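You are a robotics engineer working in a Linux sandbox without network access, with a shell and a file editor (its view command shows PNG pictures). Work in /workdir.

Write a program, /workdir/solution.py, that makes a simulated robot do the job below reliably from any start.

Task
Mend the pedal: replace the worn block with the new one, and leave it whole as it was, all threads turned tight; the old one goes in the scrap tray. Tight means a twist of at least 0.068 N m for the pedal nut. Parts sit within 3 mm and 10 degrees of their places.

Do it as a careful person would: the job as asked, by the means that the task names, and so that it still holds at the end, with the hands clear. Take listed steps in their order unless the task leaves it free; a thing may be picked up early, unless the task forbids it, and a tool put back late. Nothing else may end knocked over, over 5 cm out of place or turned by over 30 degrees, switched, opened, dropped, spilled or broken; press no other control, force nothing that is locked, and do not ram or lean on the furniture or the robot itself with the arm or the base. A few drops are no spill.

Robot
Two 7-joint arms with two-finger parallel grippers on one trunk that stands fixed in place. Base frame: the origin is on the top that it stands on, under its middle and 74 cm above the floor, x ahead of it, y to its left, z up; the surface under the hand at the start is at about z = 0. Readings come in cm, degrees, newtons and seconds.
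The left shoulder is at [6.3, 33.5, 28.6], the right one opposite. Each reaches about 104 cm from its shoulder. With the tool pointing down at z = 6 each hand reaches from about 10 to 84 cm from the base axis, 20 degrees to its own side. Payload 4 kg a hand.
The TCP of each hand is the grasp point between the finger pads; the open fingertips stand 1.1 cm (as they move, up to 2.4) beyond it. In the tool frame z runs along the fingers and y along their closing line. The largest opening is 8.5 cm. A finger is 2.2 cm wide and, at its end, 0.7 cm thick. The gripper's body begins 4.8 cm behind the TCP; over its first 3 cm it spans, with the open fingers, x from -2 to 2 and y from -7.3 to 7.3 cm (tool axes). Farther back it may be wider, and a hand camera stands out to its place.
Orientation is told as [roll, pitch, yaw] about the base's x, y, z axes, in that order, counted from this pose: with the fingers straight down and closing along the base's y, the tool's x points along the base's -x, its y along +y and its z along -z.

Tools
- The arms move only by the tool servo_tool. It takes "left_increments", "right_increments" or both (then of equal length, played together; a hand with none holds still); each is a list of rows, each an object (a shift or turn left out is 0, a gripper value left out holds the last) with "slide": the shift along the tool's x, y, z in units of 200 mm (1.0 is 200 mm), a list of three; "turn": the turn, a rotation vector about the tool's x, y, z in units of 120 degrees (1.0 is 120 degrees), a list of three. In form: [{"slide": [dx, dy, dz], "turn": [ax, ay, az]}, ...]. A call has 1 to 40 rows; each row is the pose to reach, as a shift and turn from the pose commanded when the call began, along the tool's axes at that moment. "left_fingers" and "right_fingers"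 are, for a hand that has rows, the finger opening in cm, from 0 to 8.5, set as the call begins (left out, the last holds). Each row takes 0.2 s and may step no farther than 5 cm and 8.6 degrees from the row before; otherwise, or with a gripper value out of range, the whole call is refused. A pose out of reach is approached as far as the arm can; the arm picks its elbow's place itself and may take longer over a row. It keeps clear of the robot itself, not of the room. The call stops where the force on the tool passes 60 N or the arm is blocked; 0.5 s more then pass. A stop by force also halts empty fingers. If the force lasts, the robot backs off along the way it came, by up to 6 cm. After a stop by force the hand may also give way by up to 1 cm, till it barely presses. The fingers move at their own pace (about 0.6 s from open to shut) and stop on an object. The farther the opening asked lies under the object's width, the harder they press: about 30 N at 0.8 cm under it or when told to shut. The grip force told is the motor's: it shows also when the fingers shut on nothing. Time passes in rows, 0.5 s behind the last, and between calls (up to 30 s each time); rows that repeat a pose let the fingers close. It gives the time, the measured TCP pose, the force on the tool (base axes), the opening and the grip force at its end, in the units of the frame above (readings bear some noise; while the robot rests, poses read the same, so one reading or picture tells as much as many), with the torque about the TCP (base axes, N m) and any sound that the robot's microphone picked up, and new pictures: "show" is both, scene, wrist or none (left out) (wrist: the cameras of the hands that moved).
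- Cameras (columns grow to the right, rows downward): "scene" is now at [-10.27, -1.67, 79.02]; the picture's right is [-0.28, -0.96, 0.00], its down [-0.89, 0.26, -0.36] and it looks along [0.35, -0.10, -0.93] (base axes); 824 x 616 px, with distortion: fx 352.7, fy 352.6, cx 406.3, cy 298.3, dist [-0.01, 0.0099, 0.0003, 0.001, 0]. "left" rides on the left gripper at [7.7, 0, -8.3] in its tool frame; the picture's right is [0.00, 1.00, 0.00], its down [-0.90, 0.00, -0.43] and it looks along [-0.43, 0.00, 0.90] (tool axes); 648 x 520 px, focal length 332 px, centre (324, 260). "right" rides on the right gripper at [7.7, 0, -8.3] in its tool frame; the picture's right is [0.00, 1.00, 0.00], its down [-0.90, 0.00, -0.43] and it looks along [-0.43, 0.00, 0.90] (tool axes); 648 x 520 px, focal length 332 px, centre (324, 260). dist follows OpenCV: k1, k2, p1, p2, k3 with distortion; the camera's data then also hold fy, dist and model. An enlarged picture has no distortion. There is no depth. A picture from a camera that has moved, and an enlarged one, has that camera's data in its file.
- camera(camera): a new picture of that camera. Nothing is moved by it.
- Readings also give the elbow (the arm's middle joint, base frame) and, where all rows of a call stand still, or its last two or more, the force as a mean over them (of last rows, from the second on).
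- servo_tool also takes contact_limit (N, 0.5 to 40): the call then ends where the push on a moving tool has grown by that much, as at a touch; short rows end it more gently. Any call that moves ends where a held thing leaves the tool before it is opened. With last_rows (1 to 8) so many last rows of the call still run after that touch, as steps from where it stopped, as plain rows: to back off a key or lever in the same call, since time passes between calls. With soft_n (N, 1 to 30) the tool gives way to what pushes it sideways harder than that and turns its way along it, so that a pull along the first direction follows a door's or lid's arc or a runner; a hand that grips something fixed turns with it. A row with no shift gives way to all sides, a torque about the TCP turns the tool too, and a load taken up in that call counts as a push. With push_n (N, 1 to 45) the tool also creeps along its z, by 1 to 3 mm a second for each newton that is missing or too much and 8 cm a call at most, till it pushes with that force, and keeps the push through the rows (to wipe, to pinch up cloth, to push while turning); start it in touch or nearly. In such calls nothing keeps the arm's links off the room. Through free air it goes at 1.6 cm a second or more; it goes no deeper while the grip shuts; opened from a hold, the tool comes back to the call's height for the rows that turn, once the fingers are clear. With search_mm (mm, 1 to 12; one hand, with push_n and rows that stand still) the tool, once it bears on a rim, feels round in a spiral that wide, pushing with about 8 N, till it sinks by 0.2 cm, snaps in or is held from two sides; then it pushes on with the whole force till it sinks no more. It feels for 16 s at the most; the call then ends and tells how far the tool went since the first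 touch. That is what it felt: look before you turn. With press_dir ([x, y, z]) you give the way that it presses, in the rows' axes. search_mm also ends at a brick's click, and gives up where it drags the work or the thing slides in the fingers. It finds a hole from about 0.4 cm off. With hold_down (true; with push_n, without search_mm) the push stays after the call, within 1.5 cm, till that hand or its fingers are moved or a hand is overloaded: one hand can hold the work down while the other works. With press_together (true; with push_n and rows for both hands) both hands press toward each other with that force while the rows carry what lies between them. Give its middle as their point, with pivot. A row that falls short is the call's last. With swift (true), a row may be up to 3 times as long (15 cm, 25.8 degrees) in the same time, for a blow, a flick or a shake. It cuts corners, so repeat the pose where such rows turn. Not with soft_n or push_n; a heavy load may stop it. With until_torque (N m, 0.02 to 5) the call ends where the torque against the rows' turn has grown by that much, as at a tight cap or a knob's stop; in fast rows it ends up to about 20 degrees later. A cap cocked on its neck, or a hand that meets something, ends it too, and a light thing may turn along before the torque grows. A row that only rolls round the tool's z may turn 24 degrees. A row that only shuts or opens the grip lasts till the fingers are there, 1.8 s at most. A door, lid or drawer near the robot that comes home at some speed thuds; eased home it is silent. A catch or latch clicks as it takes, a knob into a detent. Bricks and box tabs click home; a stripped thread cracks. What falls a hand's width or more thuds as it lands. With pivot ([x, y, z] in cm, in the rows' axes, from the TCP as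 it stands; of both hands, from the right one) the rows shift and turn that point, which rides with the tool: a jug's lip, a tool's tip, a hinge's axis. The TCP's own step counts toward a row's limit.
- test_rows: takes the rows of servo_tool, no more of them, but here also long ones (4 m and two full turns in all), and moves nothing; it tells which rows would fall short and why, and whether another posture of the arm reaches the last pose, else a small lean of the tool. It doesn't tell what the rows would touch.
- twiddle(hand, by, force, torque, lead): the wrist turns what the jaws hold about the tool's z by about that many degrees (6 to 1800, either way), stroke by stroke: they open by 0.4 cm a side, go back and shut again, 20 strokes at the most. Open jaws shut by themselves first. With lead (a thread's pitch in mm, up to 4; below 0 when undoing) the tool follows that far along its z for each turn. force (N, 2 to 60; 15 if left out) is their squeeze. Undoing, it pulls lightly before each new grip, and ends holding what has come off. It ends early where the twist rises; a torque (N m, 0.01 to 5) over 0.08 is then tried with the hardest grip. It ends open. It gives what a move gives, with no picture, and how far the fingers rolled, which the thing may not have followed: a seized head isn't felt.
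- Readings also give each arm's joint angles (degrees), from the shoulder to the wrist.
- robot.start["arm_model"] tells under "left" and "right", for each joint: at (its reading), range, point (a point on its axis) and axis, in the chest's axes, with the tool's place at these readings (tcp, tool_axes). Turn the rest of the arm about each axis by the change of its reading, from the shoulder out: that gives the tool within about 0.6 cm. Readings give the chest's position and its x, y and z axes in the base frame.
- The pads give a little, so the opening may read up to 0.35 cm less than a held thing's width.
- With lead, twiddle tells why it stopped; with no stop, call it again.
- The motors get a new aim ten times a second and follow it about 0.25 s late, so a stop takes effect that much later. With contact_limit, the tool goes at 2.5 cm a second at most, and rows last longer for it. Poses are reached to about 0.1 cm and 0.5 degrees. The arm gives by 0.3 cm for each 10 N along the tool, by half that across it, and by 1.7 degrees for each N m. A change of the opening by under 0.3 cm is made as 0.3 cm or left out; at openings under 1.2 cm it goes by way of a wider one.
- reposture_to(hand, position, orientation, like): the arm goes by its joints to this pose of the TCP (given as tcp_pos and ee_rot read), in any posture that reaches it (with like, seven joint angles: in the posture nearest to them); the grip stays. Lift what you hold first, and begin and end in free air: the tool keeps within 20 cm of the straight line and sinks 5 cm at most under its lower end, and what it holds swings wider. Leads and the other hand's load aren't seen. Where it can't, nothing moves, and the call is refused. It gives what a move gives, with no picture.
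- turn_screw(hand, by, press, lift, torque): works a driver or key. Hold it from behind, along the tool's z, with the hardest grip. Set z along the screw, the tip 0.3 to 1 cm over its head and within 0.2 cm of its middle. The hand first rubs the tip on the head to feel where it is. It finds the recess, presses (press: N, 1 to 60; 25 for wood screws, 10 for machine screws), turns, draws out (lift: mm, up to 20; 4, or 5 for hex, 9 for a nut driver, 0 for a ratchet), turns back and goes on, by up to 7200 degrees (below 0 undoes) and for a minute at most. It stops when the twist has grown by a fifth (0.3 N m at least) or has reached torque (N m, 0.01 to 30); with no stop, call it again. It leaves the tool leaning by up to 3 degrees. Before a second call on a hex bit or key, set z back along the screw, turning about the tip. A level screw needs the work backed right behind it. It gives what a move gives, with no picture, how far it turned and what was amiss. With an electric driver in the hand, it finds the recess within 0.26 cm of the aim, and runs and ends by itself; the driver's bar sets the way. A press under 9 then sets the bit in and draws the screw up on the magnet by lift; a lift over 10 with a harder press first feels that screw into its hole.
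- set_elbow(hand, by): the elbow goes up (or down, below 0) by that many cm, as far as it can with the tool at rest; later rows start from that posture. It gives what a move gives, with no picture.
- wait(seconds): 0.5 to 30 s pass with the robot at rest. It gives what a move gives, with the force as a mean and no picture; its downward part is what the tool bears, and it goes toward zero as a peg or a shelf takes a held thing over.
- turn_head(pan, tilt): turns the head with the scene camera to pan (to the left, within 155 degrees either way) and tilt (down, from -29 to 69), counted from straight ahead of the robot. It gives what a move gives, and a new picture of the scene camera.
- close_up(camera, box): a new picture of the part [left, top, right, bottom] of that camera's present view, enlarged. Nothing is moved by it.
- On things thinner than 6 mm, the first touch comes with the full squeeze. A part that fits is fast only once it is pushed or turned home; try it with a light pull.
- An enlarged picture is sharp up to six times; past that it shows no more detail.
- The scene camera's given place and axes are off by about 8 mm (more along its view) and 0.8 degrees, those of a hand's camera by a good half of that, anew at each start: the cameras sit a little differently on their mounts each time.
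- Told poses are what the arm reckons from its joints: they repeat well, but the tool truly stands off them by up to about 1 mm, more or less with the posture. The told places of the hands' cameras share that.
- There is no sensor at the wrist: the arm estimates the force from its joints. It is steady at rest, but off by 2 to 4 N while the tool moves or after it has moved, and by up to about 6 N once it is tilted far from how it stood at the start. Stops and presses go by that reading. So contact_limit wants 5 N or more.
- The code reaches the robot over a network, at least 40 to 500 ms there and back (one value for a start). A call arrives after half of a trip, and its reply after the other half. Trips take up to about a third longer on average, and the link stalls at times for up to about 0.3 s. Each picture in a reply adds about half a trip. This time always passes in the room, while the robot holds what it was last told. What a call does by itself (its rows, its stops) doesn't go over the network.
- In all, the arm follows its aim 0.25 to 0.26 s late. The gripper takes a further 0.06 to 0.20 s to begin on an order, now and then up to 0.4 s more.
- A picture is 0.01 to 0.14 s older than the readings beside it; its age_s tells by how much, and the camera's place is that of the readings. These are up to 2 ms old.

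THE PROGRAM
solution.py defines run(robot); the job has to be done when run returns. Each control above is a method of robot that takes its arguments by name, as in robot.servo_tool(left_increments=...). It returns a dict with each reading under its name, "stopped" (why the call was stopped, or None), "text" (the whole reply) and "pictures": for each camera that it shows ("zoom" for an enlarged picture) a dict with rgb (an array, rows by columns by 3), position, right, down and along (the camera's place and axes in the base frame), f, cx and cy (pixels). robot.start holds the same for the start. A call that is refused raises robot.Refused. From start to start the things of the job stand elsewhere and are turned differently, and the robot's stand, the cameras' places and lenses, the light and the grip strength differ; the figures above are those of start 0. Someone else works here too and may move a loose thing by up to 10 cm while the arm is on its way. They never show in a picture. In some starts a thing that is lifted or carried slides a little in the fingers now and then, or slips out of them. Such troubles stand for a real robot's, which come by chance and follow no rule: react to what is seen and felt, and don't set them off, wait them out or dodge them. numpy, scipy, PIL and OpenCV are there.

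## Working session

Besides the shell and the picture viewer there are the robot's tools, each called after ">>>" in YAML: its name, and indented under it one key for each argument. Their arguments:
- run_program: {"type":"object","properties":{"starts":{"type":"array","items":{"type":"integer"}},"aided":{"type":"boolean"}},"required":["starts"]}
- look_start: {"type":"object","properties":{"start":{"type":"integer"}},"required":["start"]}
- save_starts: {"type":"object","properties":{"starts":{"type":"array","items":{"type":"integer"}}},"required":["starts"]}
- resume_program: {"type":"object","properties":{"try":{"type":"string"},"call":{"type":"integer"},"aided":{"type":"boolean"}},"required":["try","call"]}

Start 0 reads:
clock: 0.0
left_tcp_pos: [49.14, 38.94, 36.99]
left_ee_rot: [0.0, 0.0, 0.0]
left_wrist_force: [0.0, 0.0, 0.0]
left_ft_torque: [0.0, 0.0, 0.0]
left_gripper_width: 8.52
left_gripper_force: 0.0
left_joint angles: [28.5, 21.6, 56.2, 76.4, -17.8, 91.1, -154.7]
left_elbow: [20.42, 26.1, 67.5]
right_tcp_pos: [36.42, -9.41, 39.84]
right_ee_rot: [0.0, 0.0, 0.0]
right_wrist_force: [0.0, 0.0, 0.0]
right_ft_torque: [0.0, 0.0, 0.0]
right_gripper_width: 8.52
right_gripper_force: 0.0
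right_joint angles: [33.9, 9.8, -4.6, 78.9, 0.8, 91.3, 141.5]
right_elbow: [12.2, -29.49, 70.1]
chest position: [-0.0, 0.01, 28.57]
chest axes: [[1.0, 0.0, 0.0], [0.0, 1.0, 0.0], [0.0, 0.0, 1.0]]
head pan, tilt: [-16.3, 68.8]
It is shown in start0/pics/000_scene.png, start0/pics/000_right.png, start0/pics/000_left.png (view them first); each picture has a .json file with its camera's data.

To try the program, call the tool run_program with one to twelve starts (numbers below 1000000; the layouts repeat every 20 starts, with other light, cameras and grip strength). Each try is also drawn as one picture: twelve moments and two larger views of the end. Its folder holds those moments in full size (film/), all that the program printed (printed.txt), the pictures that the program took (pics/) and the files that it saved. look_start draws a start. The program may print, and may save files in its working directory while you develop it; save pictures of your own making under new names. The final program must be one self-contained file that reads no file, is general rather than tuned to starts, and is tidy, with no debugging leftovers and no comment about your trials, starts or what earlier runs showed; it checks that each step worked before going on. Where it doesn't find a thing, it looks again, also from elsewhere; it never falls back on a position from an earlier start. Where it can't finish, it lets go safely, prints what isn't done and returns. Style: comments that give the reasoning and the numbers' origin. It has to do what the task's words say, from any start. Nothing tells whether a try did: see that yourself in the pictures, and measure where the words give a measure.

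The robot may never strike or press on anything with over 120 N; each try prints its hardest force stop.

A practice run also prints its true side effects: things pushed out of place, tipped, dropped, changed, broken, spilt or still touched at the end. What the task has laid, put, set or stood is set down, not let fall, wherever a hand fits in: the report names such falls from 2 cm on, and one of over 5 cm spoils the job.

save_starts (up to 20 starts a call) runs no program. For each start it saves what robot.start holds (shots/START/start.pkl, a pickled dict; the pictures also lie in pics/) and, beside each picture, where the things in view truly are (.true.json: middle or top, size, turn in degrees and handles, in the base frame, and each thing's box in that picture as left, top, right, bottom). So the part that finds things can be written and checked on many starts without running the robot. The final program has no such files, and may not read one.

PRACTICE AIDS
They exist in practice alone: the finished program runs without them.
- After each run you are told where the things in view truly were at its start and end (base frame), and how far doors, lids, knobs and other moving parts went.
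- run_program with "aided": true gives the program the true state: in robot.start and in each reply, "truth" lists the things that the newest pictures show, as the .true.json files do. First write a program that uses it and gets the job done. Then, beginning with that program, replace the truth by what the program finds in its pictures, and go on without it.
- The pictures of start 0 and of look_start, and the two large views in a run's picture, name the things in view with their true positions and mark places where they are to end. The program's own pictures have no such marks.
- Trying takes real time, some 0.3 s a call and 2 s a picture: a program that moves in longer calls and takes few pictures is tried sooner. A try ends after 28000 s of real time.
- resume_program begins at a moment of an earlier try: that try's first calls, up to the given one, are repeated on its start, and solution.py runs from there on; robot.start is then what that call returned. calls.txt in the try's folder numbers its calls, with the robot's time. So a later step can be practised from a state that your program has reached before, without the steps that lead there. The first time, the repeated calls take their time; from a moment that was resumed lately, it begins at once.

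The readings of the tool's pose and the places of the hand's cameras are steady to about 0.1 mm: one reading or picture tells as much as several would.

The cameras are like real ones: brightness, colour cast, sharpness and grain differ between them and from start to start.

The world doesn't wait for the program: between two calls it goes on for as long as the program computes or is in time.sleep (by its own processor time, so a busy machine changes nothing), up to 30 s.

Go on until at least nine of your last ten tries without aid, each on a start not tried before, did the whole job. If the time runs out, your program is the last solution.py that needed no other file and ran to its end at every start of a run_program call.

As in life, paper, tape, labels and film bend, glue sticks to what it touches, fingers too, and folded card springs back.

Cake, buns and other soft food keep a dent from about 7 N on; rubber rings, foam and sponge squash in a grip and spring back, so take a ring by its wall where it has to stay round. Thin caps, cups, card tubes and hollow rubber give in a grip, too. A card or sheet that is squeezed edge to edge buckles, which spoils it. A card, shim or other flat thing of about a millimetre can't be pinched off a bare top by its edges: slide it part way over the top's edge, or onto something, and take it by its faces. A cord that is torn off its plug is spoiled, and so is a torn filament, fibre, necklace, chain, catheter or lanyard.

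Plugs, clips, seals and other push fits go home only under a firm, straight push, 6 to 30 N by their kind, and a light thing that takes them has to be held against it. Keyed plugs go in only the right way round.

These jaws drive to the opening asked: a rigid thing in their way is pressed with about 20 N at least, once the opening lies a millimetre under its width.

```bash
cd /workdir && ls -laR . | head -50 && cat start0/pics/*.json
```

```text
.:
total 16
drwxr-xr-x  4 agent agent 4096 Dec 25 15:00 .
drwxr-xr-x 22 root  root  4096 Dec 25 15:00 ..
drwxr-xr-x  2 agent agent 4096 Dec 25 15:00 pics
drwxr-xr-x  3 agent agent 4096 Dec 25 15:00 start0

./pics:
total 8
drwxr-xr-x 2 agent agent 4096 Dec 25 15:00 .
drwxr-xr-x 4 agent agent 4096 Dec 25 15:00 ..

./start0:
total 12
drwxr-xr-x 3 agent agent 4096 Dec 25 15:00 .
drwxr-xr-x 4 agent agent 4096 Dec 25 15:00 ..
drwxr-xr-x 2 agent agent 4096 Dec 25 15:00 pics

./start0/pics:
total 1492
drwxr-xr-x 2 agent agent   4096 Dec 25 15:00 .
drwxr-xr-x 3 agent agent   4096 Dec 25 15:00 ..
-rw-r--r-- 1 agent agent    191 Jan  1  1970 000_left.json
-rw-r--r-- 1 agent agent 421830 Jan  1  1970 000_left.png
-rw-r--r-- 1 agent agent    193 Jan  1  1970 000_right.json
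-rw-r--r-- 1 agent agent 407349 Jan  1  1970 000_right.png
-rw-r--r-- 1 agent agent    271 Jan  1  1970 000_scene.json
-rw-r--r-- 1 agent agent 673056 Jan  1  1970 000_scene.png
{"position": [41.34, 38.94, 45.27], "right": [0.0023, 1.0, 0.0002], "down": [0.903, -0.0022, 0.4297], "along": [0.4297, -0.0008, -0.903], "f": 332.2, "cx": 324.0, "cy": 260.0, "age_s": 0.107}{"position": [28.74, -9.41, 48.16], "right": [0.0024, 1.0, 0.0006], "down": [0.9028, -0.0023, 0.4299], "along": [0.4299, -0.0005, -0.9028], "f": 332.2, "cx": 324.0, "cy": 260.0, "age_s": 0.124}{"position": [-10.27, -1.67, 79.02], "right": [-0.2803, -0.9599, 0.0], "down": [-0.8947, 0.2612, -0.3624], "along": [0.3478, -0.1016, -0.932], "f": 352.7, "cx": 406.3, "cy": 298.3, "fy": 352.6, "dist": [-0.01, 0.0099, 0.0003, 0.001, 0], "model": "radial", "age_s": 0.102}
```

View /workdir/start0/pics/000_scene.png

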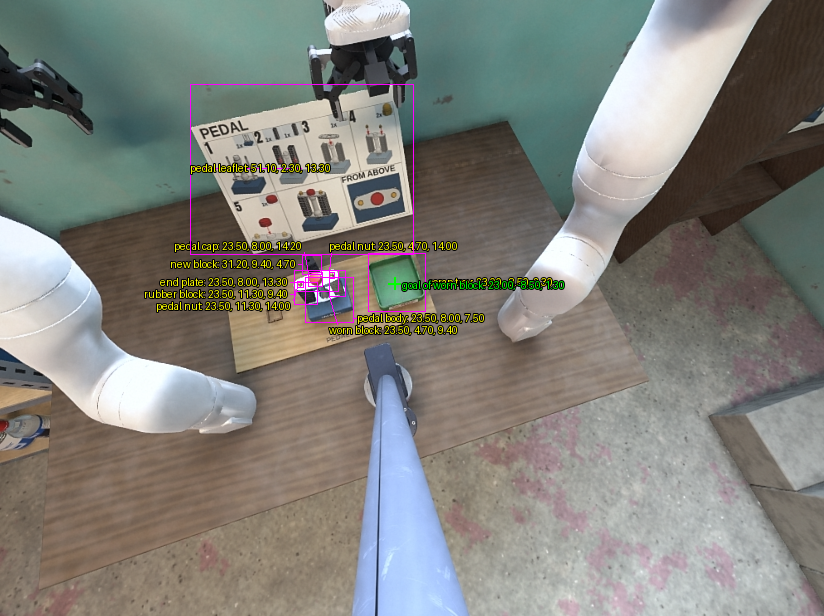

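View /workdir/start0/pics/000_right.png

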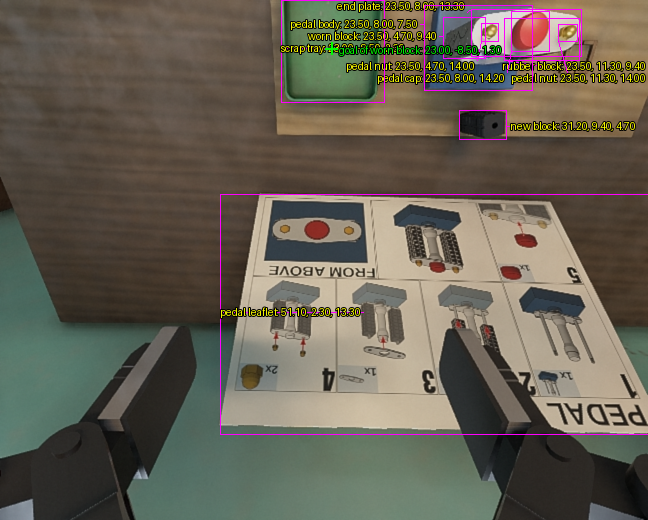

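View /workdir/start0/pics/000_left.png

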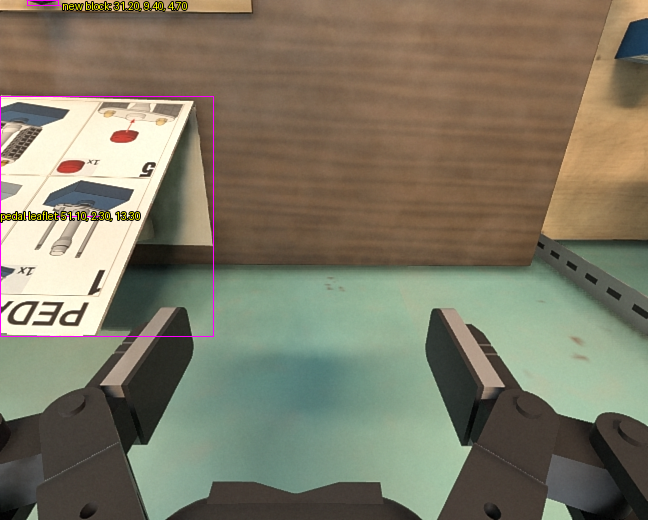

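>>> save_starts:
  starts: [0,1,2,3,4,5,6,7,8,9,10,11,12,13,14,15,16,17,18,19]

```text
shots/0: start.pkl, pics/000_scene.true.json, pics/000_right.true.json, pics/000_left.true.json
shots/1: start.pkl, pics/000_scene.true.json, pics/000_right.true.json, pics/000_left.true.json
shots/2: start.pkl, pics/000_scene.true.json, pics/000_right.true.json, pics/000_left.true.json
shots/3: start.pkl, pics/000_scene.true.json, pics/000_right.true.json, pics/000_left.true.json
shots/4: start.pkl, pics/000_scene.true.json, pics/000_right.true.json, pics/000_left.true.json
shots/5: start.pkl, pics/000_scene.true.json, pics/000_right.true.json, pics/000_left.true.json
shots/6: start.pkl, pics/000_scene.true.json, pics/000_right.true.json, pics/000_left.true.json
shots/7: start.pkl, pics/000_scene.true.json, pics/000_right.true.json, pics/000_left.true.json
shots/8: start.pkl, pics/000_scene.true.json, pics/000_right.true.json, pics/000_left.true.json
shots/9: start.pkl, pics/000_scene.true.json, pics/000_right.true.json, pics/000_left.true.json
shots/10: start.pkl, pics/000_scene.true.json, pics/000_right.true.json, pics/000_left.true.json
shots/11: start.pkl, pics/000_scene.true.json, pics/000_right.true.json, pics/000_left.true.json
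shots/12: start.pkl, pics/000_scene.true.json, pics/000_right.true.json, pics/000_left.true.json
shots/13: start.pkl, pics/000_scene.true.json, pics/000_right.true.json, pics/000_left.true.json
shots/14: start.pkl, pics/000_scene.true.json, pics/000_right.true.json, pics/000_left.true.json
shots/15: start.pkl, pics/000_scene.true.json, pics/000_right.true.json, pics/000_left.true.json
shots/16: start.pkl, pics/000_scene.true.json, pics/000_right.true.json, pics/000_left.true.json
shots/17: start.pkl, pics/000_scene.true.json, pics/000_right.true.json, pics/000_left.true.json
shots/18: start.pkl, pics/000_scene.true.json, pics/000_right.true.json, pics/000_left.true.json
shots/19: start.pkl, pics/000_scene.true.json, pics/000_right.true.json, pics/000_left.true.json
```

>>> look_start:
  start: 1

```text
clock: 0.0
left_tcp_pos: [40.49, 47.86, 41.11]
left_ee_rot: [0.0, -0.1, -0.1]
left_wrist_force: [0.0, 0.0, 0.0]
left_ft_torque: [0.0, 0.0, 0.0]
left_gripper_width: 8.52
left_gripper_force: 0.0
left_joint angles: [22.3, 11.2, 58.4, 79.6, -9.6, 94.4, -145.0]
left_elbow: [14.4, 30.5, 69.79]
right_tcp_pos: [37.5, -3.08, 31.07]
right_ee_rot: [0.0, 0.0, 0.0]
right_wrist_force: [0.0, 0.0, 0.0]
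right_ft_torque: [0.0, 0.0, 0.0]
right_gripper_width: 8.52
right_gripper_force: 0.0
right_joint angles: [39.9, 17.8, -4.9, 84.5, 1.5, 77.8, 135.2]
right_elbow: [16.18, -25.19, 68.71]
chest position: [-0.0, -0.0, 28.58]
chest axes: [[1.0, 0.0, 0.0], [0.0, 1.0, 0.0], [0.0, 0.0, 1.0]]
head pan, tilt: [19.3, 68.8]
pictures: runs/002_start1/pics/000_scene.png, runs/002_start1/pics/000_right.png, runs/002_start1/pics/000_left.png
```

```bash
cd /workdir && ls shots/0 shots/0/pics; cat shots/0/pics/000_scene.true.json; echo; python3 -c "
import pickle
d=pickle.load(open('shots/0/start.pkl','rb'))
for k,v in d.items():
    if k=='pictures':
        for c,p in v.items(): print(c,{a:(b if a!='rgb' else b.shape) for a,b in p.items()})
    else: print(k,repr(v))
"; nproc; free -g; python3 -c "import cv2,scipy,numpy,sys;print(cv2.__version__,scipy.__version__,numpy.__version__,sys.version)"; pip list 2>/dev/null
```

```text
shots/0:
pics
start.pkl

shots/0/pics:
000_left.json
000_left.png
000_left.true.json
000_right.json
000_right.png
000_right.true.json
000_scene.json
000_scene.png
000_scene.true.json
{"time_s": 0.0, "things": [{"name": "rubber block", "centre": [23.5, 11.3, 9.4], "size": [2.4, 2.4, 7.6], "yaw": -90.0, "tilt": 0, "foot_top_z": [5.6, 13.2], "box": [294, 282, 317, 304]}, {"name": "new block", "centre": [31.2, 9.4, 4.7], "size": [2.4, 2.4, 7.6], "yaw": -78.0, "tilt": 0, "foot_top_z": [0.9, 8.5], "box": [302, 255, 321, 274]}, {"name": "end plate", "centre": [23.5, 8.0, 13.3], "size": [9.2, 3.4, 0.3], "yaw": -90.0, "tilt": 0, "foot_top_z": [13.2, 13.5], "box": [294, 270, 338, 291]}, {"name": "pedal nut", "centre": [23.5, 11.3, 14.0], "size": [1.0, 1.2, 1.1], "yaw": -90.0, "tilt": 0, "foot_top_z": [13.5, 14.6], "box": [297, 281, 303, 287]}, {"name": "pedal nut", "centre":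 [23.5, 4.7, 14.0], "size": [1.0, 1.2, 1.1], "yaw": -90.0, "tilt": 0, "foot_top_z": [13.5, 14.6], "box": [329, 272, 334, 278]}, {"name": "pedal cap", "centre": [23.5, 8.0, 14.2], "size": [2.6, 2.6, 1.4], "yaw": -90.0, "tilt": 0, "foot_top_z": [13.5, 14.9], "box": [308, 272, 322, 286]}, {"name": "worn block", "centre": [23.5, 4.7, 9.4], "size": [2.4, 2.4, 7.6], "yaw": -90.0, "tilt": 0, "foot_top_z": [5.6, 13.2], "box": [329, 270, 345, 296]}, {"name": "ped scrap", "top": [23.0, -8.5, 1.3], "size": [10.4, 11.4], "yaw": -90.0}, {"name": "pedal leaflet", "centre": [51.1, 2.3, 13.3], "size": [42.0, 19.3, 26.5], "yaw": -91.0, "tilt": 0, "foot_top_z": [0.0, 26.5], "box": [190, 84, 413, 254]}, {"name": "scrap tray", "centre": [23.0, -8.5, 2.3], "size": [11.0, 12.0, 2.8], "yaw": -90.0, "tilt": 0, "foot_top_z": [0.9, 3.7], "box": [368, 253, 425, 311]}, {"name": "pedal body", "centre": [23.5, 8.0, 7.5], "size": [10.0, 8.0, 13.2], "yaw": -90.0, "tilt": 0, "foot_top_z": [0.9, 14.2], "box": [305, 277, 353, 322]}]}
stopped None
text 'clock: 0.0\nleft_tcp_pos: [49.14, 38.94, 36.99]\nleft_ee_rot: [0.0, 0.0, 0.0]\nleft_wrist_force: [0.0, 0.0, 0.0]\nleft_ft_torque: [0.0, 0.0, 0.0]\nleft_gripper_width: 8.52\nleft_gripper_force: 0.0\nleft_joint angles: [28.5, 21.6, 56.2, 76.4, -17.8, 91.1, -154.7]\nleft_elbow: [20.42, 26.1, 67.5]\nright_tcp_pos: [36.42, -9.41, 39.84]\nright_ee_rot: [0.0, 0.0, 0.0]\nright_wrist_force: [0.0, 0.0, 0.0]\nright_ft_torque: [0.0, 0.0, 0.0]\nright_gripper_width: 8.52\nright_gripper_force: 0.0\nright_joint angles: [33.9, 9.8, -4.6, 78.9, 0.8, 91.3, 141.5]\nright_elbow: [12.2, -29.49, 70.1]\nchest position: [-0.0, 0.01, 28.57]\nchest axes: [[1.0, 0.0, 0.0], [0.0, 1.0, 0.0], [0.0, 0.0, 1.0]]\nhead pan, tilt: [-16.3, 68.8]'
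clock 0.0
left_tcp_pos [49.14, 38.94, 36.99]
left_ee_rot [0.0, 0.0, 0.0]
left_wrist_force [0.0, 0.0, 0.0]
left_ft_torque [0.0, 0.0, 0.0]
left_gripper_width 8.52
left_gripper_force 0.0
left_joint angles [28.5, 21.6, 56.2, 76.4, -17.8, 91.1, -154.7]
left_elbow [20.42, 26.1, 67.5]
right_tcp_pos [36.42, -9.41, 39.84]
right_ee_rot [0.0, 0.0, 0.0]
right_wrist_force [0.0, 0.0, 0.0]
right_ft_torque [0.0, 0.0, 0.0]
right_gripper_width 8.52
right_gripper_force 0.0
right_joint angles [33.9, 9.8, -4.6, 78.9, 0.8, 91.3, 141.5]
right_elbow [12.2, -29.49, 70.1]
chest position [-0.0, 0.01, 28.57]
chest axes [[1.0, 0.0, 0.0], [0.0, 1.0, 0.0], [0.0, 0.0, 1.0]]
head pan, tilt [-16.3, 68.8]
scene {'position': array([-10.27,  -1.67,  79.02]), 'right': array([-0.2803, -0.9599,  0.    ]), 'down': array([-0.8947,  0.2612, -0.3624]), 'along': array([ 0.3478, -0.1016, -0.932 ]), 'f': 352.7, 'cx': 406.3, 'cy': 298.3, 'fy': 352.6, 'dist': array([-0.01  ,  0.0099,  0.0003,  0.001 ,  0.    ]), 'model': 'radial', 'age_s': 0.102, 'rgb': (616, 824, 3)}
right {'position': array([28.74, -9.41, 48.16]), 'right': array([2.4e-03, 1.0e+00, 6.0e-04]), 'down': array([ 0.9028, -0.0023,  0.4299]), 'along': array([ 4.299e-01, -5.000e-04, -9.028e-01]), 'f': 332.2, 'cx': 324.0, 'cy': 260.0, 'age_s': 0.124, 'rgb': (520, 648, 3)}
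left {'position': array([41.34, 38.94, 45.27]), 'right': array([2.3e-03, 1.0e+00, 2.0e-04]), 'down': array([ 0.903 , -0.0022,  0.4297]), 'along': array([ 4.297e-01, -8.000e-04, -9.030e-01]), 'f': 332.2, 'cx': 324.0, 'cy': 260.0, 'age_s': 0.107, 'rgb': (520, 648, 3)}
arm_model {'left': {'at': [28.54, 21.6, 56.17, 76.37, -17.81, 91.14, -154.69], 'range': [[-175.0, 175.0], [-126.0, 126.0], [-175.0, 175.0], [2.0, 145.0], [-175.0, 175.0], [-117.0, 117.0], [-175.0, 175.0]], 'point': [[6.0, 33.0, -12.83], [6.26, 33.47, 0.0], [13.37, 30.33, 19.56], [20.43, 26.08, 38.93], [39.53, 34.45, 39.15], [49.12, 38.96, 39.36], [49.12, 38.94, 22.61]], 'axis': [[0.0, 0.0, -1.0], [0.4778, 0.8785, 0.0], [0.3234, -0.1759, 0.9298], [-0.4125, 0.8581, 0.3058], [0.9038, 0.4274, 0.0199], [-0.4275, 0.904, 0.0], [-0.0001, 0.0, -1.0]], 'slides': [False, False, False, False, False, False, False], 'tcp': [49.12, 38.94, 8.41], 'tool_axes': [[-1.0, 0.0, 0.0001], [0.0, 1.0, 0.0], [-0.0001, 0.0, -1.0]]}, 'right': {'at': [33.92, 9.82, -4.59, 78.89, 0.77, 91.32, 141.55], 'range': [[-175.0, 175.0], [-126.0, 126.0], [-175.0, 175.0], [2.0, 145.0], [-175.0, 175.0], [-117.0, 117.0], [-175.0, 175.0]], 'point': [[6.0, -33.0, -12.83], [6.3, -33.45, 0.0], [9.63, -31.97, 20.73], [12.21, -29.47, 41.47], [28.14, -16.02, 41.96], [36.43, -9.42, 42.21], [36.41, -9.41, 25.46]], 'axis': [[0.0, 0.0, 1.0], [-0.5581, 0.8298, 0.0], [-0.1415, -0.0952, -0.9854], [-0.6218, 0.7831, 0.0137], [-0.7831, -0.6214, -0.0231], [-0.6216, 0.7834, 0.0002], [0.0001, -0.0003, 1.0]], 'slides': [False, False, False, False, False, False, False], 'tcp': [36.41, -9.4, 11.26], 'tool_axes': [[-1.0, 0.0004, 0.0001], [0.0004, 1.0, 0.0003], [-0.0001, 0.0003, -1.0]]}}
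2
               total        used        free      shared  buff/cache   available
Mem:               3           0           3           0           0           3
Swap:              0           0           0
4.12.0 1.16.1 2.3.5 3.13.15 (main, Aug  5 2026, 12:25:43) [GCC 15.3.0]
```

View /workdir/runs/002_start1/pics/000_scene.png

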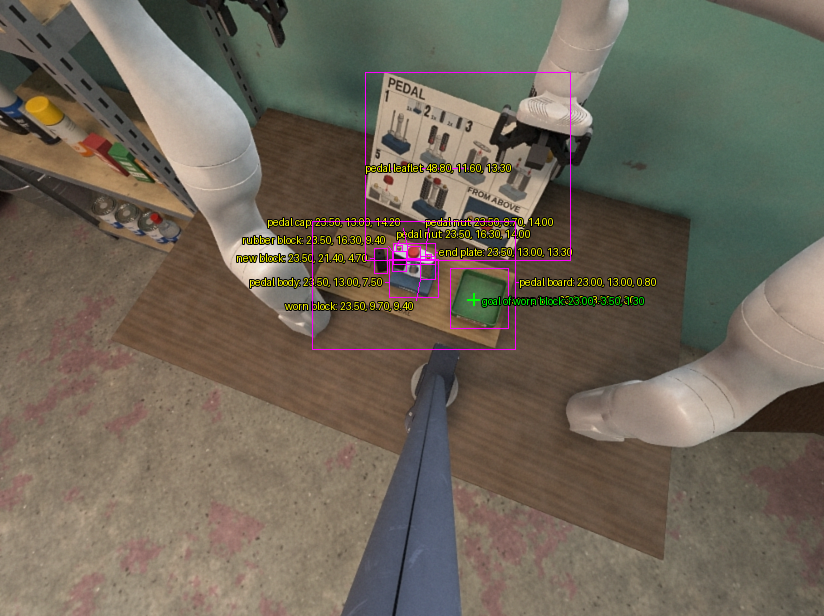

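```bash
cd /workdir && python3 -c "
import json,pickle
for s in range(20):
    d=pickle.load(open(f'shots/{s}/start.pkl','rb'))
    T={}
    for c in ('scene','left','right'):
        for t in json.load(open(f'shots/{s}/pics/000_{c}.true.json'))['things']:
            T[(t['name'],tuple(t.get('centre',t.get('top'))))]=t
    print('---',s,d['left_tcp_pos'],d['right_tcp_pos'],d['head pan, tilt'], d['chest position'])
    for (n,c),t in sorted(T.items()):
        if n in('ped scrap',): continue
        print('   ',n,c,t['size'],t['yaw'],t.get('tilt'))
" | head -280
```

```text
--- 0 [49.14, 38.94, 36.99] [36.42, -9.41, 39.84] [-16.3, 68.8] [-0.0, 0.01, 28.57]
    end plate (23.5, 8.0, 13.3) [9.2, 3.4, 0.3] -90.0 0
    new block (31.2, 9.4, 4.7) [2.4, 2.4, 7.6] -78.0 0
    pedal body (23.5, 8.0, 7.5) [10.0, 8.0, 13.2] -90.0 0
    pedal cap (23.5, 8.0, 14.2) [2.6, 2.6, 1.4] -90.0 0
    pedal leaflet (51.1, 2.3, 13.3) [42.0, 19.3, 26.5] -91.0 0
    pedal nut (23.5, 4.7, 14.0) [1.0, 1.2, 1.1] -90.0 0
    pedal nut (23.5, 11.3, 14.0) [1.0, 1.2, 1.1] -90.0 0
    rubber block (23.5, 11.3, 9.4) [2.4, 2.4, 7.6] -90.0 0
    scrap tray (23.0, -8.5, 2.3) [11.0, 12.0, 2.8] -90.0 0
    worn block (23.5, 4.7, 9.4) [2.4, 2.4, 7.6] -90.0 0
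--- 1 [40.49, 47.86, 41.11] [37.5, -3.08, 31.07] [19.3, 68.8] [-0.0, -0.0, 28.58]
    end plate (23.5, 13.0, 13.3) [9.2, 3.4, 0.3] -90.0 0
    new block (23.5, 21.4, 4.7) [2.4, 2.4, 7.6] 31.0 0
    pedal board (23.0, 13.0, 0.8) [47.0, 20.0, 1.5] -90.0 0
    pedal body (23.5, 13.0, 7.5) [10.0, 8.0, 13.2] -90.0 0
    pedal cap (23.5, 13.0, 14.2) [2.6, 2.6, 1.4] -90.0 0
    pedal leaflet (48.8, 11.6, 13.3) [42.0, 19.3, 26.5] -98.0 0
    pedal nut (23.5, 9.7, 14.0) [1.0, 1.2, 1.1] -90.0 0
    pedal nut (23.5, 16.3, 14.0) [1.0, 1.2, 1.1] -90.0 0
    rubber block (23.5, 16.3, 9.4) [2.4, 2.4, 7.6] -90.0 0
    scrap tray (23.0, -3.5, 2.3) [11.0, 12.0, 2.8] -90.0 0
    worn block (23.5, 9.7, 9.4) [2.4, 2.4, 7.6] -90.0 0
--- 2 [44.01, 13.32, 32.17] [43.18, -15.54, 30.44] [10.8, 67.7] [0.01, 0.0, 28.58]
    end plate (28.5, 3.0, 13.3) [9.2, 3.4, 0.3] -90.0 0
    new block (35.2, 3.7, 4.7) [2.4, 2.4, 7.6] 100.0 0
    pedal board (28.0, 3.0, 0.8) [47.0, 20.0, 1.5] -90.0 0
    pedal body (28.5, 3.0, 7.5) [10.0, 8.0, 13.2] -90.0 0
    pedal cap (28.5, 3.0, 14.2) [2.6, 2.6, 1.4] -90.0 0
    pedal leaflet (53.2, 8.8, 13.3) [42.0, 19.3, 26.5] -100.0 0
    pedal nut (28.5, -0.3, 14.0) [1.0, 1.2, 1.1] -90.0 0
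    pedal nut (28.5, 6.3, 14.0) [1.0, 1.2, 1.1] -90.0 0
    rubber block (28.5, 6.3, 9.4) [2.4, 2.4, 7.6] -90.0 0
    scrap tray (28.0, -13.5, 2.3) [11.0, 12.0, 2.8] -90.0 0
    worn block (28.5, -0.3, 9.4) [2.4, 2.4, 7.6] -90.0 0
--- 3 [49.38, 38.6, 32.22] [45.65, -5.71, 37.58] [8.2, 62.8] [-0.0, 0.01, 28.58]
    end plate (23.5, 8.0, 13.3) [9.2, 3.4, 0.3] -90.0 0
    new block (21.2, 27.8, 4.7) [2.4, 2.4, 7.6] -34.0 0
    pedal body (23.5, 8.0, 7.5) [10.0, 8.0, 13.2] -90.0 0
    pedal cap (23.5, 8.0, 14.2) [2.6, 2.6, 1.4] -90.0 0
    pedal leaflet (48.8, 5.2, 13.3) [42.0, 19.3, 26.5] -91.0 0
    pedal nut (23.5, 4.7, 14.0) [1.0, 1.2, 1.1] -90.0 0
    pedal nut (23.5, 11.3, 14.0) [1.0, 1.2, 1.1] -90.0 0
    rubber block (23.5, 11.3, 9.4) [2.4, 2.4, 7.6] -90.0 0
    scrap tray (23.0, -8.5, 2.3) [11.0, 12.0, 2.8] -90.0 0
    worn block (23.5, 4.7, 9.4) [2.4, 2.4, 7.6] -90.0 0
--- 4 [37.56, 26.51, 35.75] [37.22, -5.44, 32.08] [18.1, 68.8] [0.0, 0.01, 28.61]
    end plate (23.5, 8.0, 13.3) [9.2, 3.4, 0.3] -90.0 0
    new block (22.9, 30.8, 4.7) [2.4, 2.4, 7.6] 140.0 0
    pedal board (23.0, 8.0, 0.8) [47.0, 20.0, 1.5] -90.0 0
    pedal body (23.5, 8.0, 7.5) [10.0, 8.0, 13.2] -90.0 0
    pedal cap (23.5, 8.0, 14.2) [2.6, 2.6, 1.4] -90.0 0
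    pedal leaflet (45.6, 16.1, 13.3) [42.0, 19.3, 26.5] -92.0 0
    pedal nut (23.5, 4.7, 14.0) [1.0, 1.2, 1.1] -90.0 0
    pedal nut (23.5, 11.3, 14.0) [1.0, 1.2, 1.1] -90.0 0
    rubber block (23.5, 11.3, 9.4) [2.4, 2.4, 7.6] -90.0 0
    scrap tray (23.0, -8.5, 2.3) [11.0, 12.0, 2.8] -90.0 0
    worn block (23.5, 4.7, 9.4) [2.4, 2.4, 7.6] -90.0 0
--- 5 [39.35, 23.79, 32.55] [36.76, -8.01, 36.52] [-1.2, 63.2] [0.01, -0.01, 28.57]
    end plate (28.5, 8.0, 13.3) [9.2, 3.4, 0.3] -90.0 0
    new block (34.3, 16.7, 4.7) [2.4, 2.4, 7.6] 158.0 0
    pedal board (28.0, 8.0, 0.8) [47.0, 20.0, 1.5] -90.0 0
    pedal body (28.5, 8.0, 7.5) [10.0, 8.0, 13.2] -90.0 0
    pedal cap (28.5, 8.0, 14.2) [2.6, 2.6, 1.4] -90.0 0
    pedal leaflet (53.2, 6.1, 13.3) [42.0, 19.3, 26.5] -87.0 0
    pedal nut (28.5, 4.7, 14.0) [1.0, 1.2, 1.1] -90.0 0
    pedal nut (28.5, 11.3, 14.0) [1.0, 1.2, 1.1] -90.0 0
    rubber block (28.5, 11.3, 9.4) [2.4, 2.4, 7.6] -90.0 0
    scrap tray (28.0, -8.5, 2.3) [11.0, 12.0, 2.8] -90.0 0
    worn block (28.5, 4.7, 9.4) [2.4, 2.4, 7.6] -90.0 0
--- 6 [54.25, 2.89, 33.76] [37.61, -26.56, 35.61] [-8.6, 56.5] [-0.0, -0.01, 28.58]
    end plate (18.5, -2.0, 13.3) [9.2, 3.4, 0.3] -90.0 0
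    new block (23.3, 18.4, 4.7) [2.4, 2.4, 7.6] -88.0 0
    pedal body (18.5, -2.0, 7.5) [10.0, 8.0, 13.2] -90.0 0
    pedal cap (18.5, -2.0, 14.2) [2.6, 2.6, 1.4] -90.0 0
    pedal leaflet (39.9, 5.6, 13.3) [42.0, 19.3, 26.5] -91.0 0
    pedal nut (18.5, -5.3, 14.0) [1.0, 1.2, 1.1] -90.0 0
    pedal nut (18.5, 1.3, 14.0) [1.0, 1.2, 1.1] -90.0 0
    rubber block (18.5, 1.3, 9.4) [2.4, 2.4, 7.6] -90.0 0
    scrap tray (18.0, -18.5, 2.3) [11.0, 12.0, 2.8] -90.0 0
    worn block (18.5, -5.3, 9.4) [2.4, 2.4, 7.6] -90.0 0
--- 7 [41.61, 58.85, 31.18] [37.62, 0.36, 38.18] [-12.0, 68.8] [0.01, 0.01, 28.56]
    end plate (23.5, 18.0, 13.3) [9.2, 3.4, 0.3] -90.0 0
    new block (24.5, 9.9, 4.7) [2.4, 2.4, 7.6] -1.0 0
    pedal board (23.0, 18.0, 0.8) [47.0, 20.0, 1.5] -90.0 0
    pedal body (23.5, 18.0, 7.5) [10.0, 8.0, 13.2] -90.0 0
    pedal cap (23.5, 18.0, 14.2) [2.6, 2.6, 1.4] -90.0 0
    pedal leaflet (47.0, 8.5, 13.3) [42.0, 19.3, 26.5] -92.0 0
    pedal nut (23.5, 14.7, 14.0) [1.0, 1.2, 1.1] -90.0 0
    pedal nut (23.5, 21.3, 14.0) [1.0, 1.2, 1.1] -90.0 0
    rubber block (23.5, 21.3, 9.4) [2.4, 2.4, 7.6] -90.0 0
    scrap tray (23.0, 1.5, 2.3) [11.0, 12.0, 2.8] -90.0 0
    worn block (23.5, 14.7, 9.4) [2.4, 2.4, 7.6] -90.0 0
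--- 8 [34.93, 13.91, 40.89] [42.75, -16.93, 30.4] [1.8, 60.4] [-0.01, 0.0, 28.55]
    end plate (33.5, 3.0, 13.3) [9.2, 3.4, 0.3] -90.0 0
    new block (38.7, 19.0, 4.7) [2.4, 2.4, 7.6] 76.0 0
    pedal board (33.0, 3.0, 0.8) [47.0, 20.0, 1.5] -90.0 0
    pedal body (33.5, 3.0, 7.5) [10.0, 8.0, 13.2] -90.0 0
    pedal cap (33.5, 3.0, 14.2) [2.6, 2.6, 1.4] -90.0 0
    pedal leaflet (56.0, 8.9, 13.3) [42.0, 19.3, 26.5] -94.0 0
    pedal nut (33.5, -0.3, 14.0) [1.0, 1.2, 1.1] -90.0 0
    pedal nut (33.5, 6.3, 14.0) [1.0, 1.2, 1.1] -90.0 0
    rubber block (33.5, 6.3, 9.4) [2.4, 2.4, 7.6] -90.0 0
    scrap tray (33.0, -13.5, 2.3) [11.0, 12.0, 2.8] -90.0 0
    worn block (33.5, -0.3, 9.4) [2.4, 2.4, 7.6] -90.0 0
--- 9 [46.43, 28.34, 35.15] [36.03, -10.72, 37.4] [28.6, 63.9] [-0.02, -0.01, 28.59]
    end plate (28.5, 8.0, 13.3) [9.2, 3.4, 0.3] -90.0 0
    new block (34.4, 27.3, 4.7) [2.4, 2.4, 7.6] -92.0 0
    pedal board (28.0, 8.0, 0.8) [47.0, 20.0, 1.5] -90.0 0
    pedal body (28.5, 8.0, 7.5) [10.0, 8.0, 13.2] -90.0 0
    pedal cap (28.5, 8.0, 14.2) [2.6, 2.6, 1.4] -90.0 0
    pedal leaflet (54.4, 5.4, 13.3) [42.0, 19.3, 26.5] -100.0 0
    pedal nut (28.5, 4.7, 14.0) [1.0, 1.2, 1.1] -90.0 0
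    pedal nut (28.5, 11.3, 14.0) [1.0, 1.2, 1.1] -90.0 0
    rubber block (28.5, 11.3, 9.4) [2.4, 2.4, 7.6] -90.0 0
    scrap tray (28.0, -8.5, 2.3) [11.0, 12.0, 2.8] -90.0 0
    worn block (28.5, 4.7, 9.4) [2.4, 2.4, 7.6] -90.0 0
--- 10 [48.29, 40.02, 33.95] [37.35, -4.71, 35.31] [0.9, 68.8] [-0.0, -0.0, 28.6]
    end plate (23.5, 8.0, 13.3) [9.2, 3.4, 0.3] -90.0 0
    new block (29.2, 19.1, 4.7) [2.4, 2.4, 7.6] -31.0 0
    pedal board (23.0, 8.0, 0.8) [47.0, 20.0, 1.5] -90.0 0
    pedal body (23.5, 8.0, 7.5) [10.0, 8.0, 13.2] -90.0 0
    pedal cap (23.5, 8.0, 14.2) [2.6, 2.6, 1.4] -90.0 0
    pedal leaflet (47.5, 1.2, 13.3) [42.0, 19.3, 26.5] -88.0 0
    pedal nut (23.5, 4.7, 14.0) [1.0, 1.2, 1.1] -90.0 0
    pedal nut (23.5, 11.3, 14.0) [1.0, 1.2, 1.1] -90.0 0
    rubber block (23.5, 11.3, 9.4) [2.4, 2.4, 7.6] -90.0 0
    scrap tray (23.0, -8.5, 2.3) [11.0, 12.0, 2.8] -90.0 0
    worn block (23.5, 4.7, 9.4) [2.4, 2.4, 7.6] -90.0 0
--- 11 [32.56, 18.77, 37.5] [37.34, -4.71, 31.83] [-2.6, 58.3] [0.01, 0.0, 28.56]
    end plate (23.5, 8.0, 13.3) [9.2, 3.4, 0.3] -90.0 0
    new block (31.2, 17.9, 4.7) [2.4, 2.4, 7.6] 37.0 0
    pedal board (23.0, 8.0, 0.8) [47.0, 20.0, 1.5] -90.0 0
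    pedal body (23.5, 8.0, 7.5) [10.0, 8.0, 13.2] -90.0 0
    pedal cap (23.5, 8.0, 14.2) [2.6, 2.6, 1.4] -90.0 0
    pedal leaflet (51.1, 3.3, 13.3) [42.0, 19.3, 26.5] -86.0 0
    pedal nut (23.5, 4.7, 14.0) [1.0, 1.2, 1.1] -90.0 0
    pedal nut (23.5, 11.3, 14.0) [1.0, 1.2, 1.1] -90.0 0
    rubber block (23.5, 11.3, 9.4) [2.4, 2.4, 7.6] -90.0 0
    scrap tray (23.0, -8.5, 2.3) [11.0, 12.0, 2.8] -90.0 0
    worn block (23.5, 4.7, 9.4) [2.4, 2.4, 7.6] -90.0 0
--- 12 [40.57, 36.16, 38.69] [37.41, -4.02, 33.35] [21.1, 53.8] [0.02, 0.0, 28.6]
    end plate (28.5, 13.0, 13.3) [9.2, 3.4, 0.3] -90.0 0
    new block (27.1, 20.8, 4.7) [2.4, 2.4, 7.6] -97.0 0
    pedal board (28.0, 13.0, 0.8) [47.0, 20.0, 1.5] -90.0 0
    pedal body (28.5, 13.0, 7.5) [10.0, 8.0, 13.2] -90.0 0
    pedal cap (28.5, 13.0, 14.2) [2.6, 2.6, 1.4] -90.0 0
    pedal leaflet (55.0, 5.1, 13.3) [42.0, 19.3, 26.5] -81.0 0
    pedal nut (28.5, 9.7, 14.0) [1.0, 1.2, 1.1] -90.0 0
    pedal nut (28.5, 16.3, 14.0) [1.0, 1.2, 1.1] -90.0 0
    rubber block (28.5, 16.3, 9.4) [2.4, 2.4, 7.6] -90.0 0
    scrap tray (28.0, -3.5, 2.3) [11.0, 12.0, 2.8] -90.0 0
    worn block (28.5, 9.7, 9.4) [2.4, 2.4, 7.6] -90.0 0
--- 13 [38.6, 24.97, 36.69] [36.9, -7.39, 33.49] [26.0, 68.8] [0.01, 0.01, 28.58]
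    end plate (28.5, 8.0, 13.3) [9.2, 3.4, 0.3] -90.0 0
    new block (36.4, 25.0, 4.7) [2.4, 2.4, 7.6] -55.0 0
    pedal board (28.0, 8.0, 0.8) [47.0, 20.0, 1.5] -90.0 0
    pedal body (28.5, 8.0, 7.5) [10.0, 8.0, 13.2] -90.0 0
    pedal cap (28.5, 8.0, 14.2) [2.6, 2.6, 1.4] -90.0 0
    pedal leaflet (51.1, 2.9, 13.3) [42.0, 19.3, 26.5] -92.0 0
    pedal nut (28.5, 4.7, 14.0) [1.0, 1.2, 1.1] -90.0 0
    pedal nut (28.5, 11.3, 14.0) [1.0, 1.2, 1.1] -90.0 0
    rubber block (28.5, 11.3, 9.4) [2.4, 2.4, 7.6] -90.0 0
    scrap tray (28.0, -8.5, 2.3) [11.0, 12.0, 2.8] -90.0 0
    worn block (28.5, 4.7, 9.4) [2.4, 2.4, 7.6] -90.0 0
--- 14 [38.95, 38.0, 35.37] [37.7, 0.05, 33.14] [16.8, 65.4] [-0.0, 0.0, 28.59]
    end plate (23.5, 13.0, 13.3) [9.2, 3.4, 0.3] -90.0 0
    new block (24.5, 31.4, 4.7) [2.4, 2.4, 7.6] 66.0 0
    pedal board (23.0, 13.0, 0.8) [47.0, 20.0, 1.5] -90.0 0
    pedal body (23.5, 13.0, 7.5) [10.0, 8.0, 13.2] -90.0 0
    pedal cap (23.5, 13.0, 14.2) [2.6, 2.6, 1.4] -90.0 0
    pedal leaflet (50.4, 8.5, 13.3) [42.0, 19.3, 26.5] -98.0 0
    pedal nut (23.5, 9.7, 14.0) [1.0, 1.2, 1.1] -90.0 0
    pedal nut (23.5, 16.3, 14.0) [1.0, 1.2, 1.1] -90.0 0
    rubber block (23.5, 16.3, 9.4) [2.4, 2.4, 7.6] -90.0 0
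    scrap tray (23.0, -3.5, 2.3) [11.0, 12.0, 2.8] -90.0 0
    worn block (23.5, 9.7, 9.4) [2.4, 2.4, 7.6] -90.0 0
--- 15 [34.97, 13.91, 40.79] [41.76, -19.32, 37.34] [-0.4, 63.3] [-0.02, 0.0, 28.59]
    end plate (28.5, 3.0, 13.3) [9.2, 3.4, 0.3] -90.0 0
    new block (34.6, 21.9, 4.7) [2.4, 2.4, 7.6] 76.0 0
    pedal board (28.0, 3.0, 0.8) [47.0, 20.0, 1.5] -90.0 0
    pedal body (28.5, 3.0, 7.5) [10.0, 8.0, 13.2] -90.0 0
    pedal cap (28.5, 3.0, 14.2) [2.6, 2.6, 1.4] -90.0 0
    pedal leaflet (51.8, 8.1, 13.3) [42.0, 19.3, 26.5] -89.0 0
    pedal nut (28.5, -0.3, 14.0) [1.0, 1.2, 1.1] -90.0 0
    pedal nut (28.5, 6.3, 14.0) [1.0, 1.2, 1.1] -90.0 0
    rubber block (28.5, 6.3, 9.4) [2.4, 2.4, 7.6] -90.0 0
    scrap tray (28.0, -13.5, 2.3) [11.0, 12.0, 2.8] -90.0 0
    worn block (28.5, -0.3, 9.4) [2.4, 2.4, 7.6] -90.0 0
--- 16 [45.36, 7.67, 31.6] [37.94, -25.99, 37.24] [-3.3, 68.8] [0.01, 0.02, 28.59]
    end plate (23.5, -2.0, 13.3) [9.2, 3.4, 0.3] -90.0 0
    new block (30.7, -4.2, 4.7) [2.4, 2.4, 7.6] 109.0 0
    pedal board (23.0, -2.0, 0.8) [47.0, 20.0, 1.5] -90.0 0
    pedal body (23.5, -2.0, 7.5) [10.0, 8.0, 13.2] -90.0 0
    pedal cap (23.5, -2.0, 14.2) [2.6, 2.6, 1.4] -90.0 0
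    pedal leaflet (48.2, -5.8, 13.3) [42.0, 19.3, 26.5] -90.0 0
    pedal nut (23.5, -5.3, 14.0) [1.0, 1.2, 1.1] -90.0 0
    pedal nut (23.5, 1.3, 14.0) [1.0, 1.2, 1.1] -90.0 0
    rubber block (23.5, 1.3, 9.4) [2.4, 2.4, 7.6] -90.0 0
    scrap tray (23.0, -18.5, 2.3) [11.0, 12.0, 2.8] -90.0 0
    worn block (23.5, -5.3, 9.4) [2.4, 2.4, 7.6] -90.0 0
--- 17 [42.21, 18.15, 35.98] [35.73, -11.81, 37.61] [-0.4, 60.8] [-0.02, -0.01, 28.59]
    end plate (28.5, 3.0, 13.3) [9.2, 3.4, 0.3] -90.0 0
    new block (31.7, 19.4, 4.7) [2.4, 2.4, 7.6] 78.0 0
    pedal board (28.0, 3.0, 0.8) [47.0, 20.0, 1.5] -90.0 0
    pedal body (28.5, 3.0, 7.5) [10.0, 8.0, 13.2] -90.0 0
    pedal cap (28.5, 3.0, 14.2) [2.6, 2.6, 1.4] -90.0 0
    pedal leaflet (55.6, -6.3, 13.3) [42.0, 19.3, 26.5] -90.0 0
    pedal nut (28.5, -0.3, 14.0) [1.0, 1.2, 1.1] -90.0 0
    pedal nut (28.5, 6.3, 14.0) [1.0, 1.2, 1.1] -90.0 0
    rubber block (28.5, 6.3, 9.4) [2.4, 2.4, 7.6] -90.0 0
    scrap tray (25.9, -10.0, 2.3) [11.0, 12.0, 2.8] -89.0 0
    worn block (28.5, -0.3, 9.4) [2.4, 2.4, 7.6] -90.0 0
--- 18 [41.45, 47.03, 32.03] [37.57, 2.01, 34.92] [19.8, 64.4] [0.01, 0.01, 28.57]
    end plate (23.5, 13.0, 13.3) [9.2, 3.4, 0.3] -90.0 0
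    new block (29.0, 33.6, 4.7) [2.4, 2.4, 7.6] -61.0 0
    pedal board (23.0, 13.0, 0.8) [47.0, 20.0, 1.5] -90.0 0
    pedal body (23.5, 13.0, 7.5) [10.0, 8.0, 13.2] -90.0 0
    pedal cap (23.5, 13.0, 14.2) [2.6, 2.6, 1.4] -90.0 0
    pedal leaflet (48.0, 8.4, 13.3) [42.0, 19.3, 26.5] -96.0 0
    pedal nut (23.5, 9.7, 14.0) [1.0, 1.2, 1.1] -90.0 0
    pedal nut (23.5, 16.3, 14.0) [1.0, 1.2, 1.1] -90.0 0
    rubber block (23.5, 16.3, 9.4) [2.4, 2.4, 7.6] -90.0 0
    scrap tray (23.0, -3.5, 2.3) [11.0, 12.0, 2.8] -90.0 0
    worn block (23.5, 9.7, 9.4) [2.4, 2.4, 7.6] -90.0 0
--- 19 [48.2, 25.13, 33.57] [44.09, -12.91, 34.48] [-14.8, 68.8] [0.01, -0.01, 28.6]
    end plate (28.5, 8.0, 13.3) [9.2, 3.4, 0.3] -90.0 0
    new block (29.9, 16.7, 4.7) [2.4, 2.4, 7.6] -134.0 0
    pedal board (28.0, 8.0, 0.8) [47.0, 20.0, 1.5] -90.0 0
    pedal body (28.5, 8.0, 7.5) [10.0, 8.0, 13.2] -90.0 0
    pedal cap (28.5, 8.0, 14.2) [2.6, 2.6, 1.4] -90.0 0
    pedal leaflet (49.4, 9.8, 13.3) [42.0, 19.3, 26.5] -89.0 0
    pedal nut (28.5, 4.7, 14.0) [1.0, 1.2, 1.1] -90.0 0
    pedal nut (28.5, 11.3, 14.0) [1.0, 1.2, 1.1] -90.0 0
    rubber block (28.5, 11.3, 9.4) [2.4, 2.4, 7.6] -90.0 0
    scrap tray (28.0, -8.5, 2.3) [11.0, 12.0, 2.8] -90.0 0
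    worn block (28.5, 4.7, 9.4) [2.4, 2.4, 7.6] -90.0 0
```

```bash
cd /workdir && mkdir -p v && python3 -c "
from PIL import Image
import json
ims=[]
for s in range(20):
    im=Image.open(f'shots/{s}/pics/000_scene.png').convert('RGB')
    T=json.load(open(f'shots/{s}/pics/000_scene.true.json'))['things']
    b=[t for t in T if t['name']=='pedal body'][0]['box']
    cx,cy=(b[0]+b[2])//2,(b[1]+b[3])//2
    ims.append(im.crop((cx-130,cy-100,cx+130,cy+80)).resize((390,270),Image.LANCZOS))
W=Image.new('RGB',(390*4,270*5))
for i,im in enumerate(ims): W.paste(im,((i%4)*390,(i//4)*270))
W.save('v/m.png')
"
```

```text
(no output)
```

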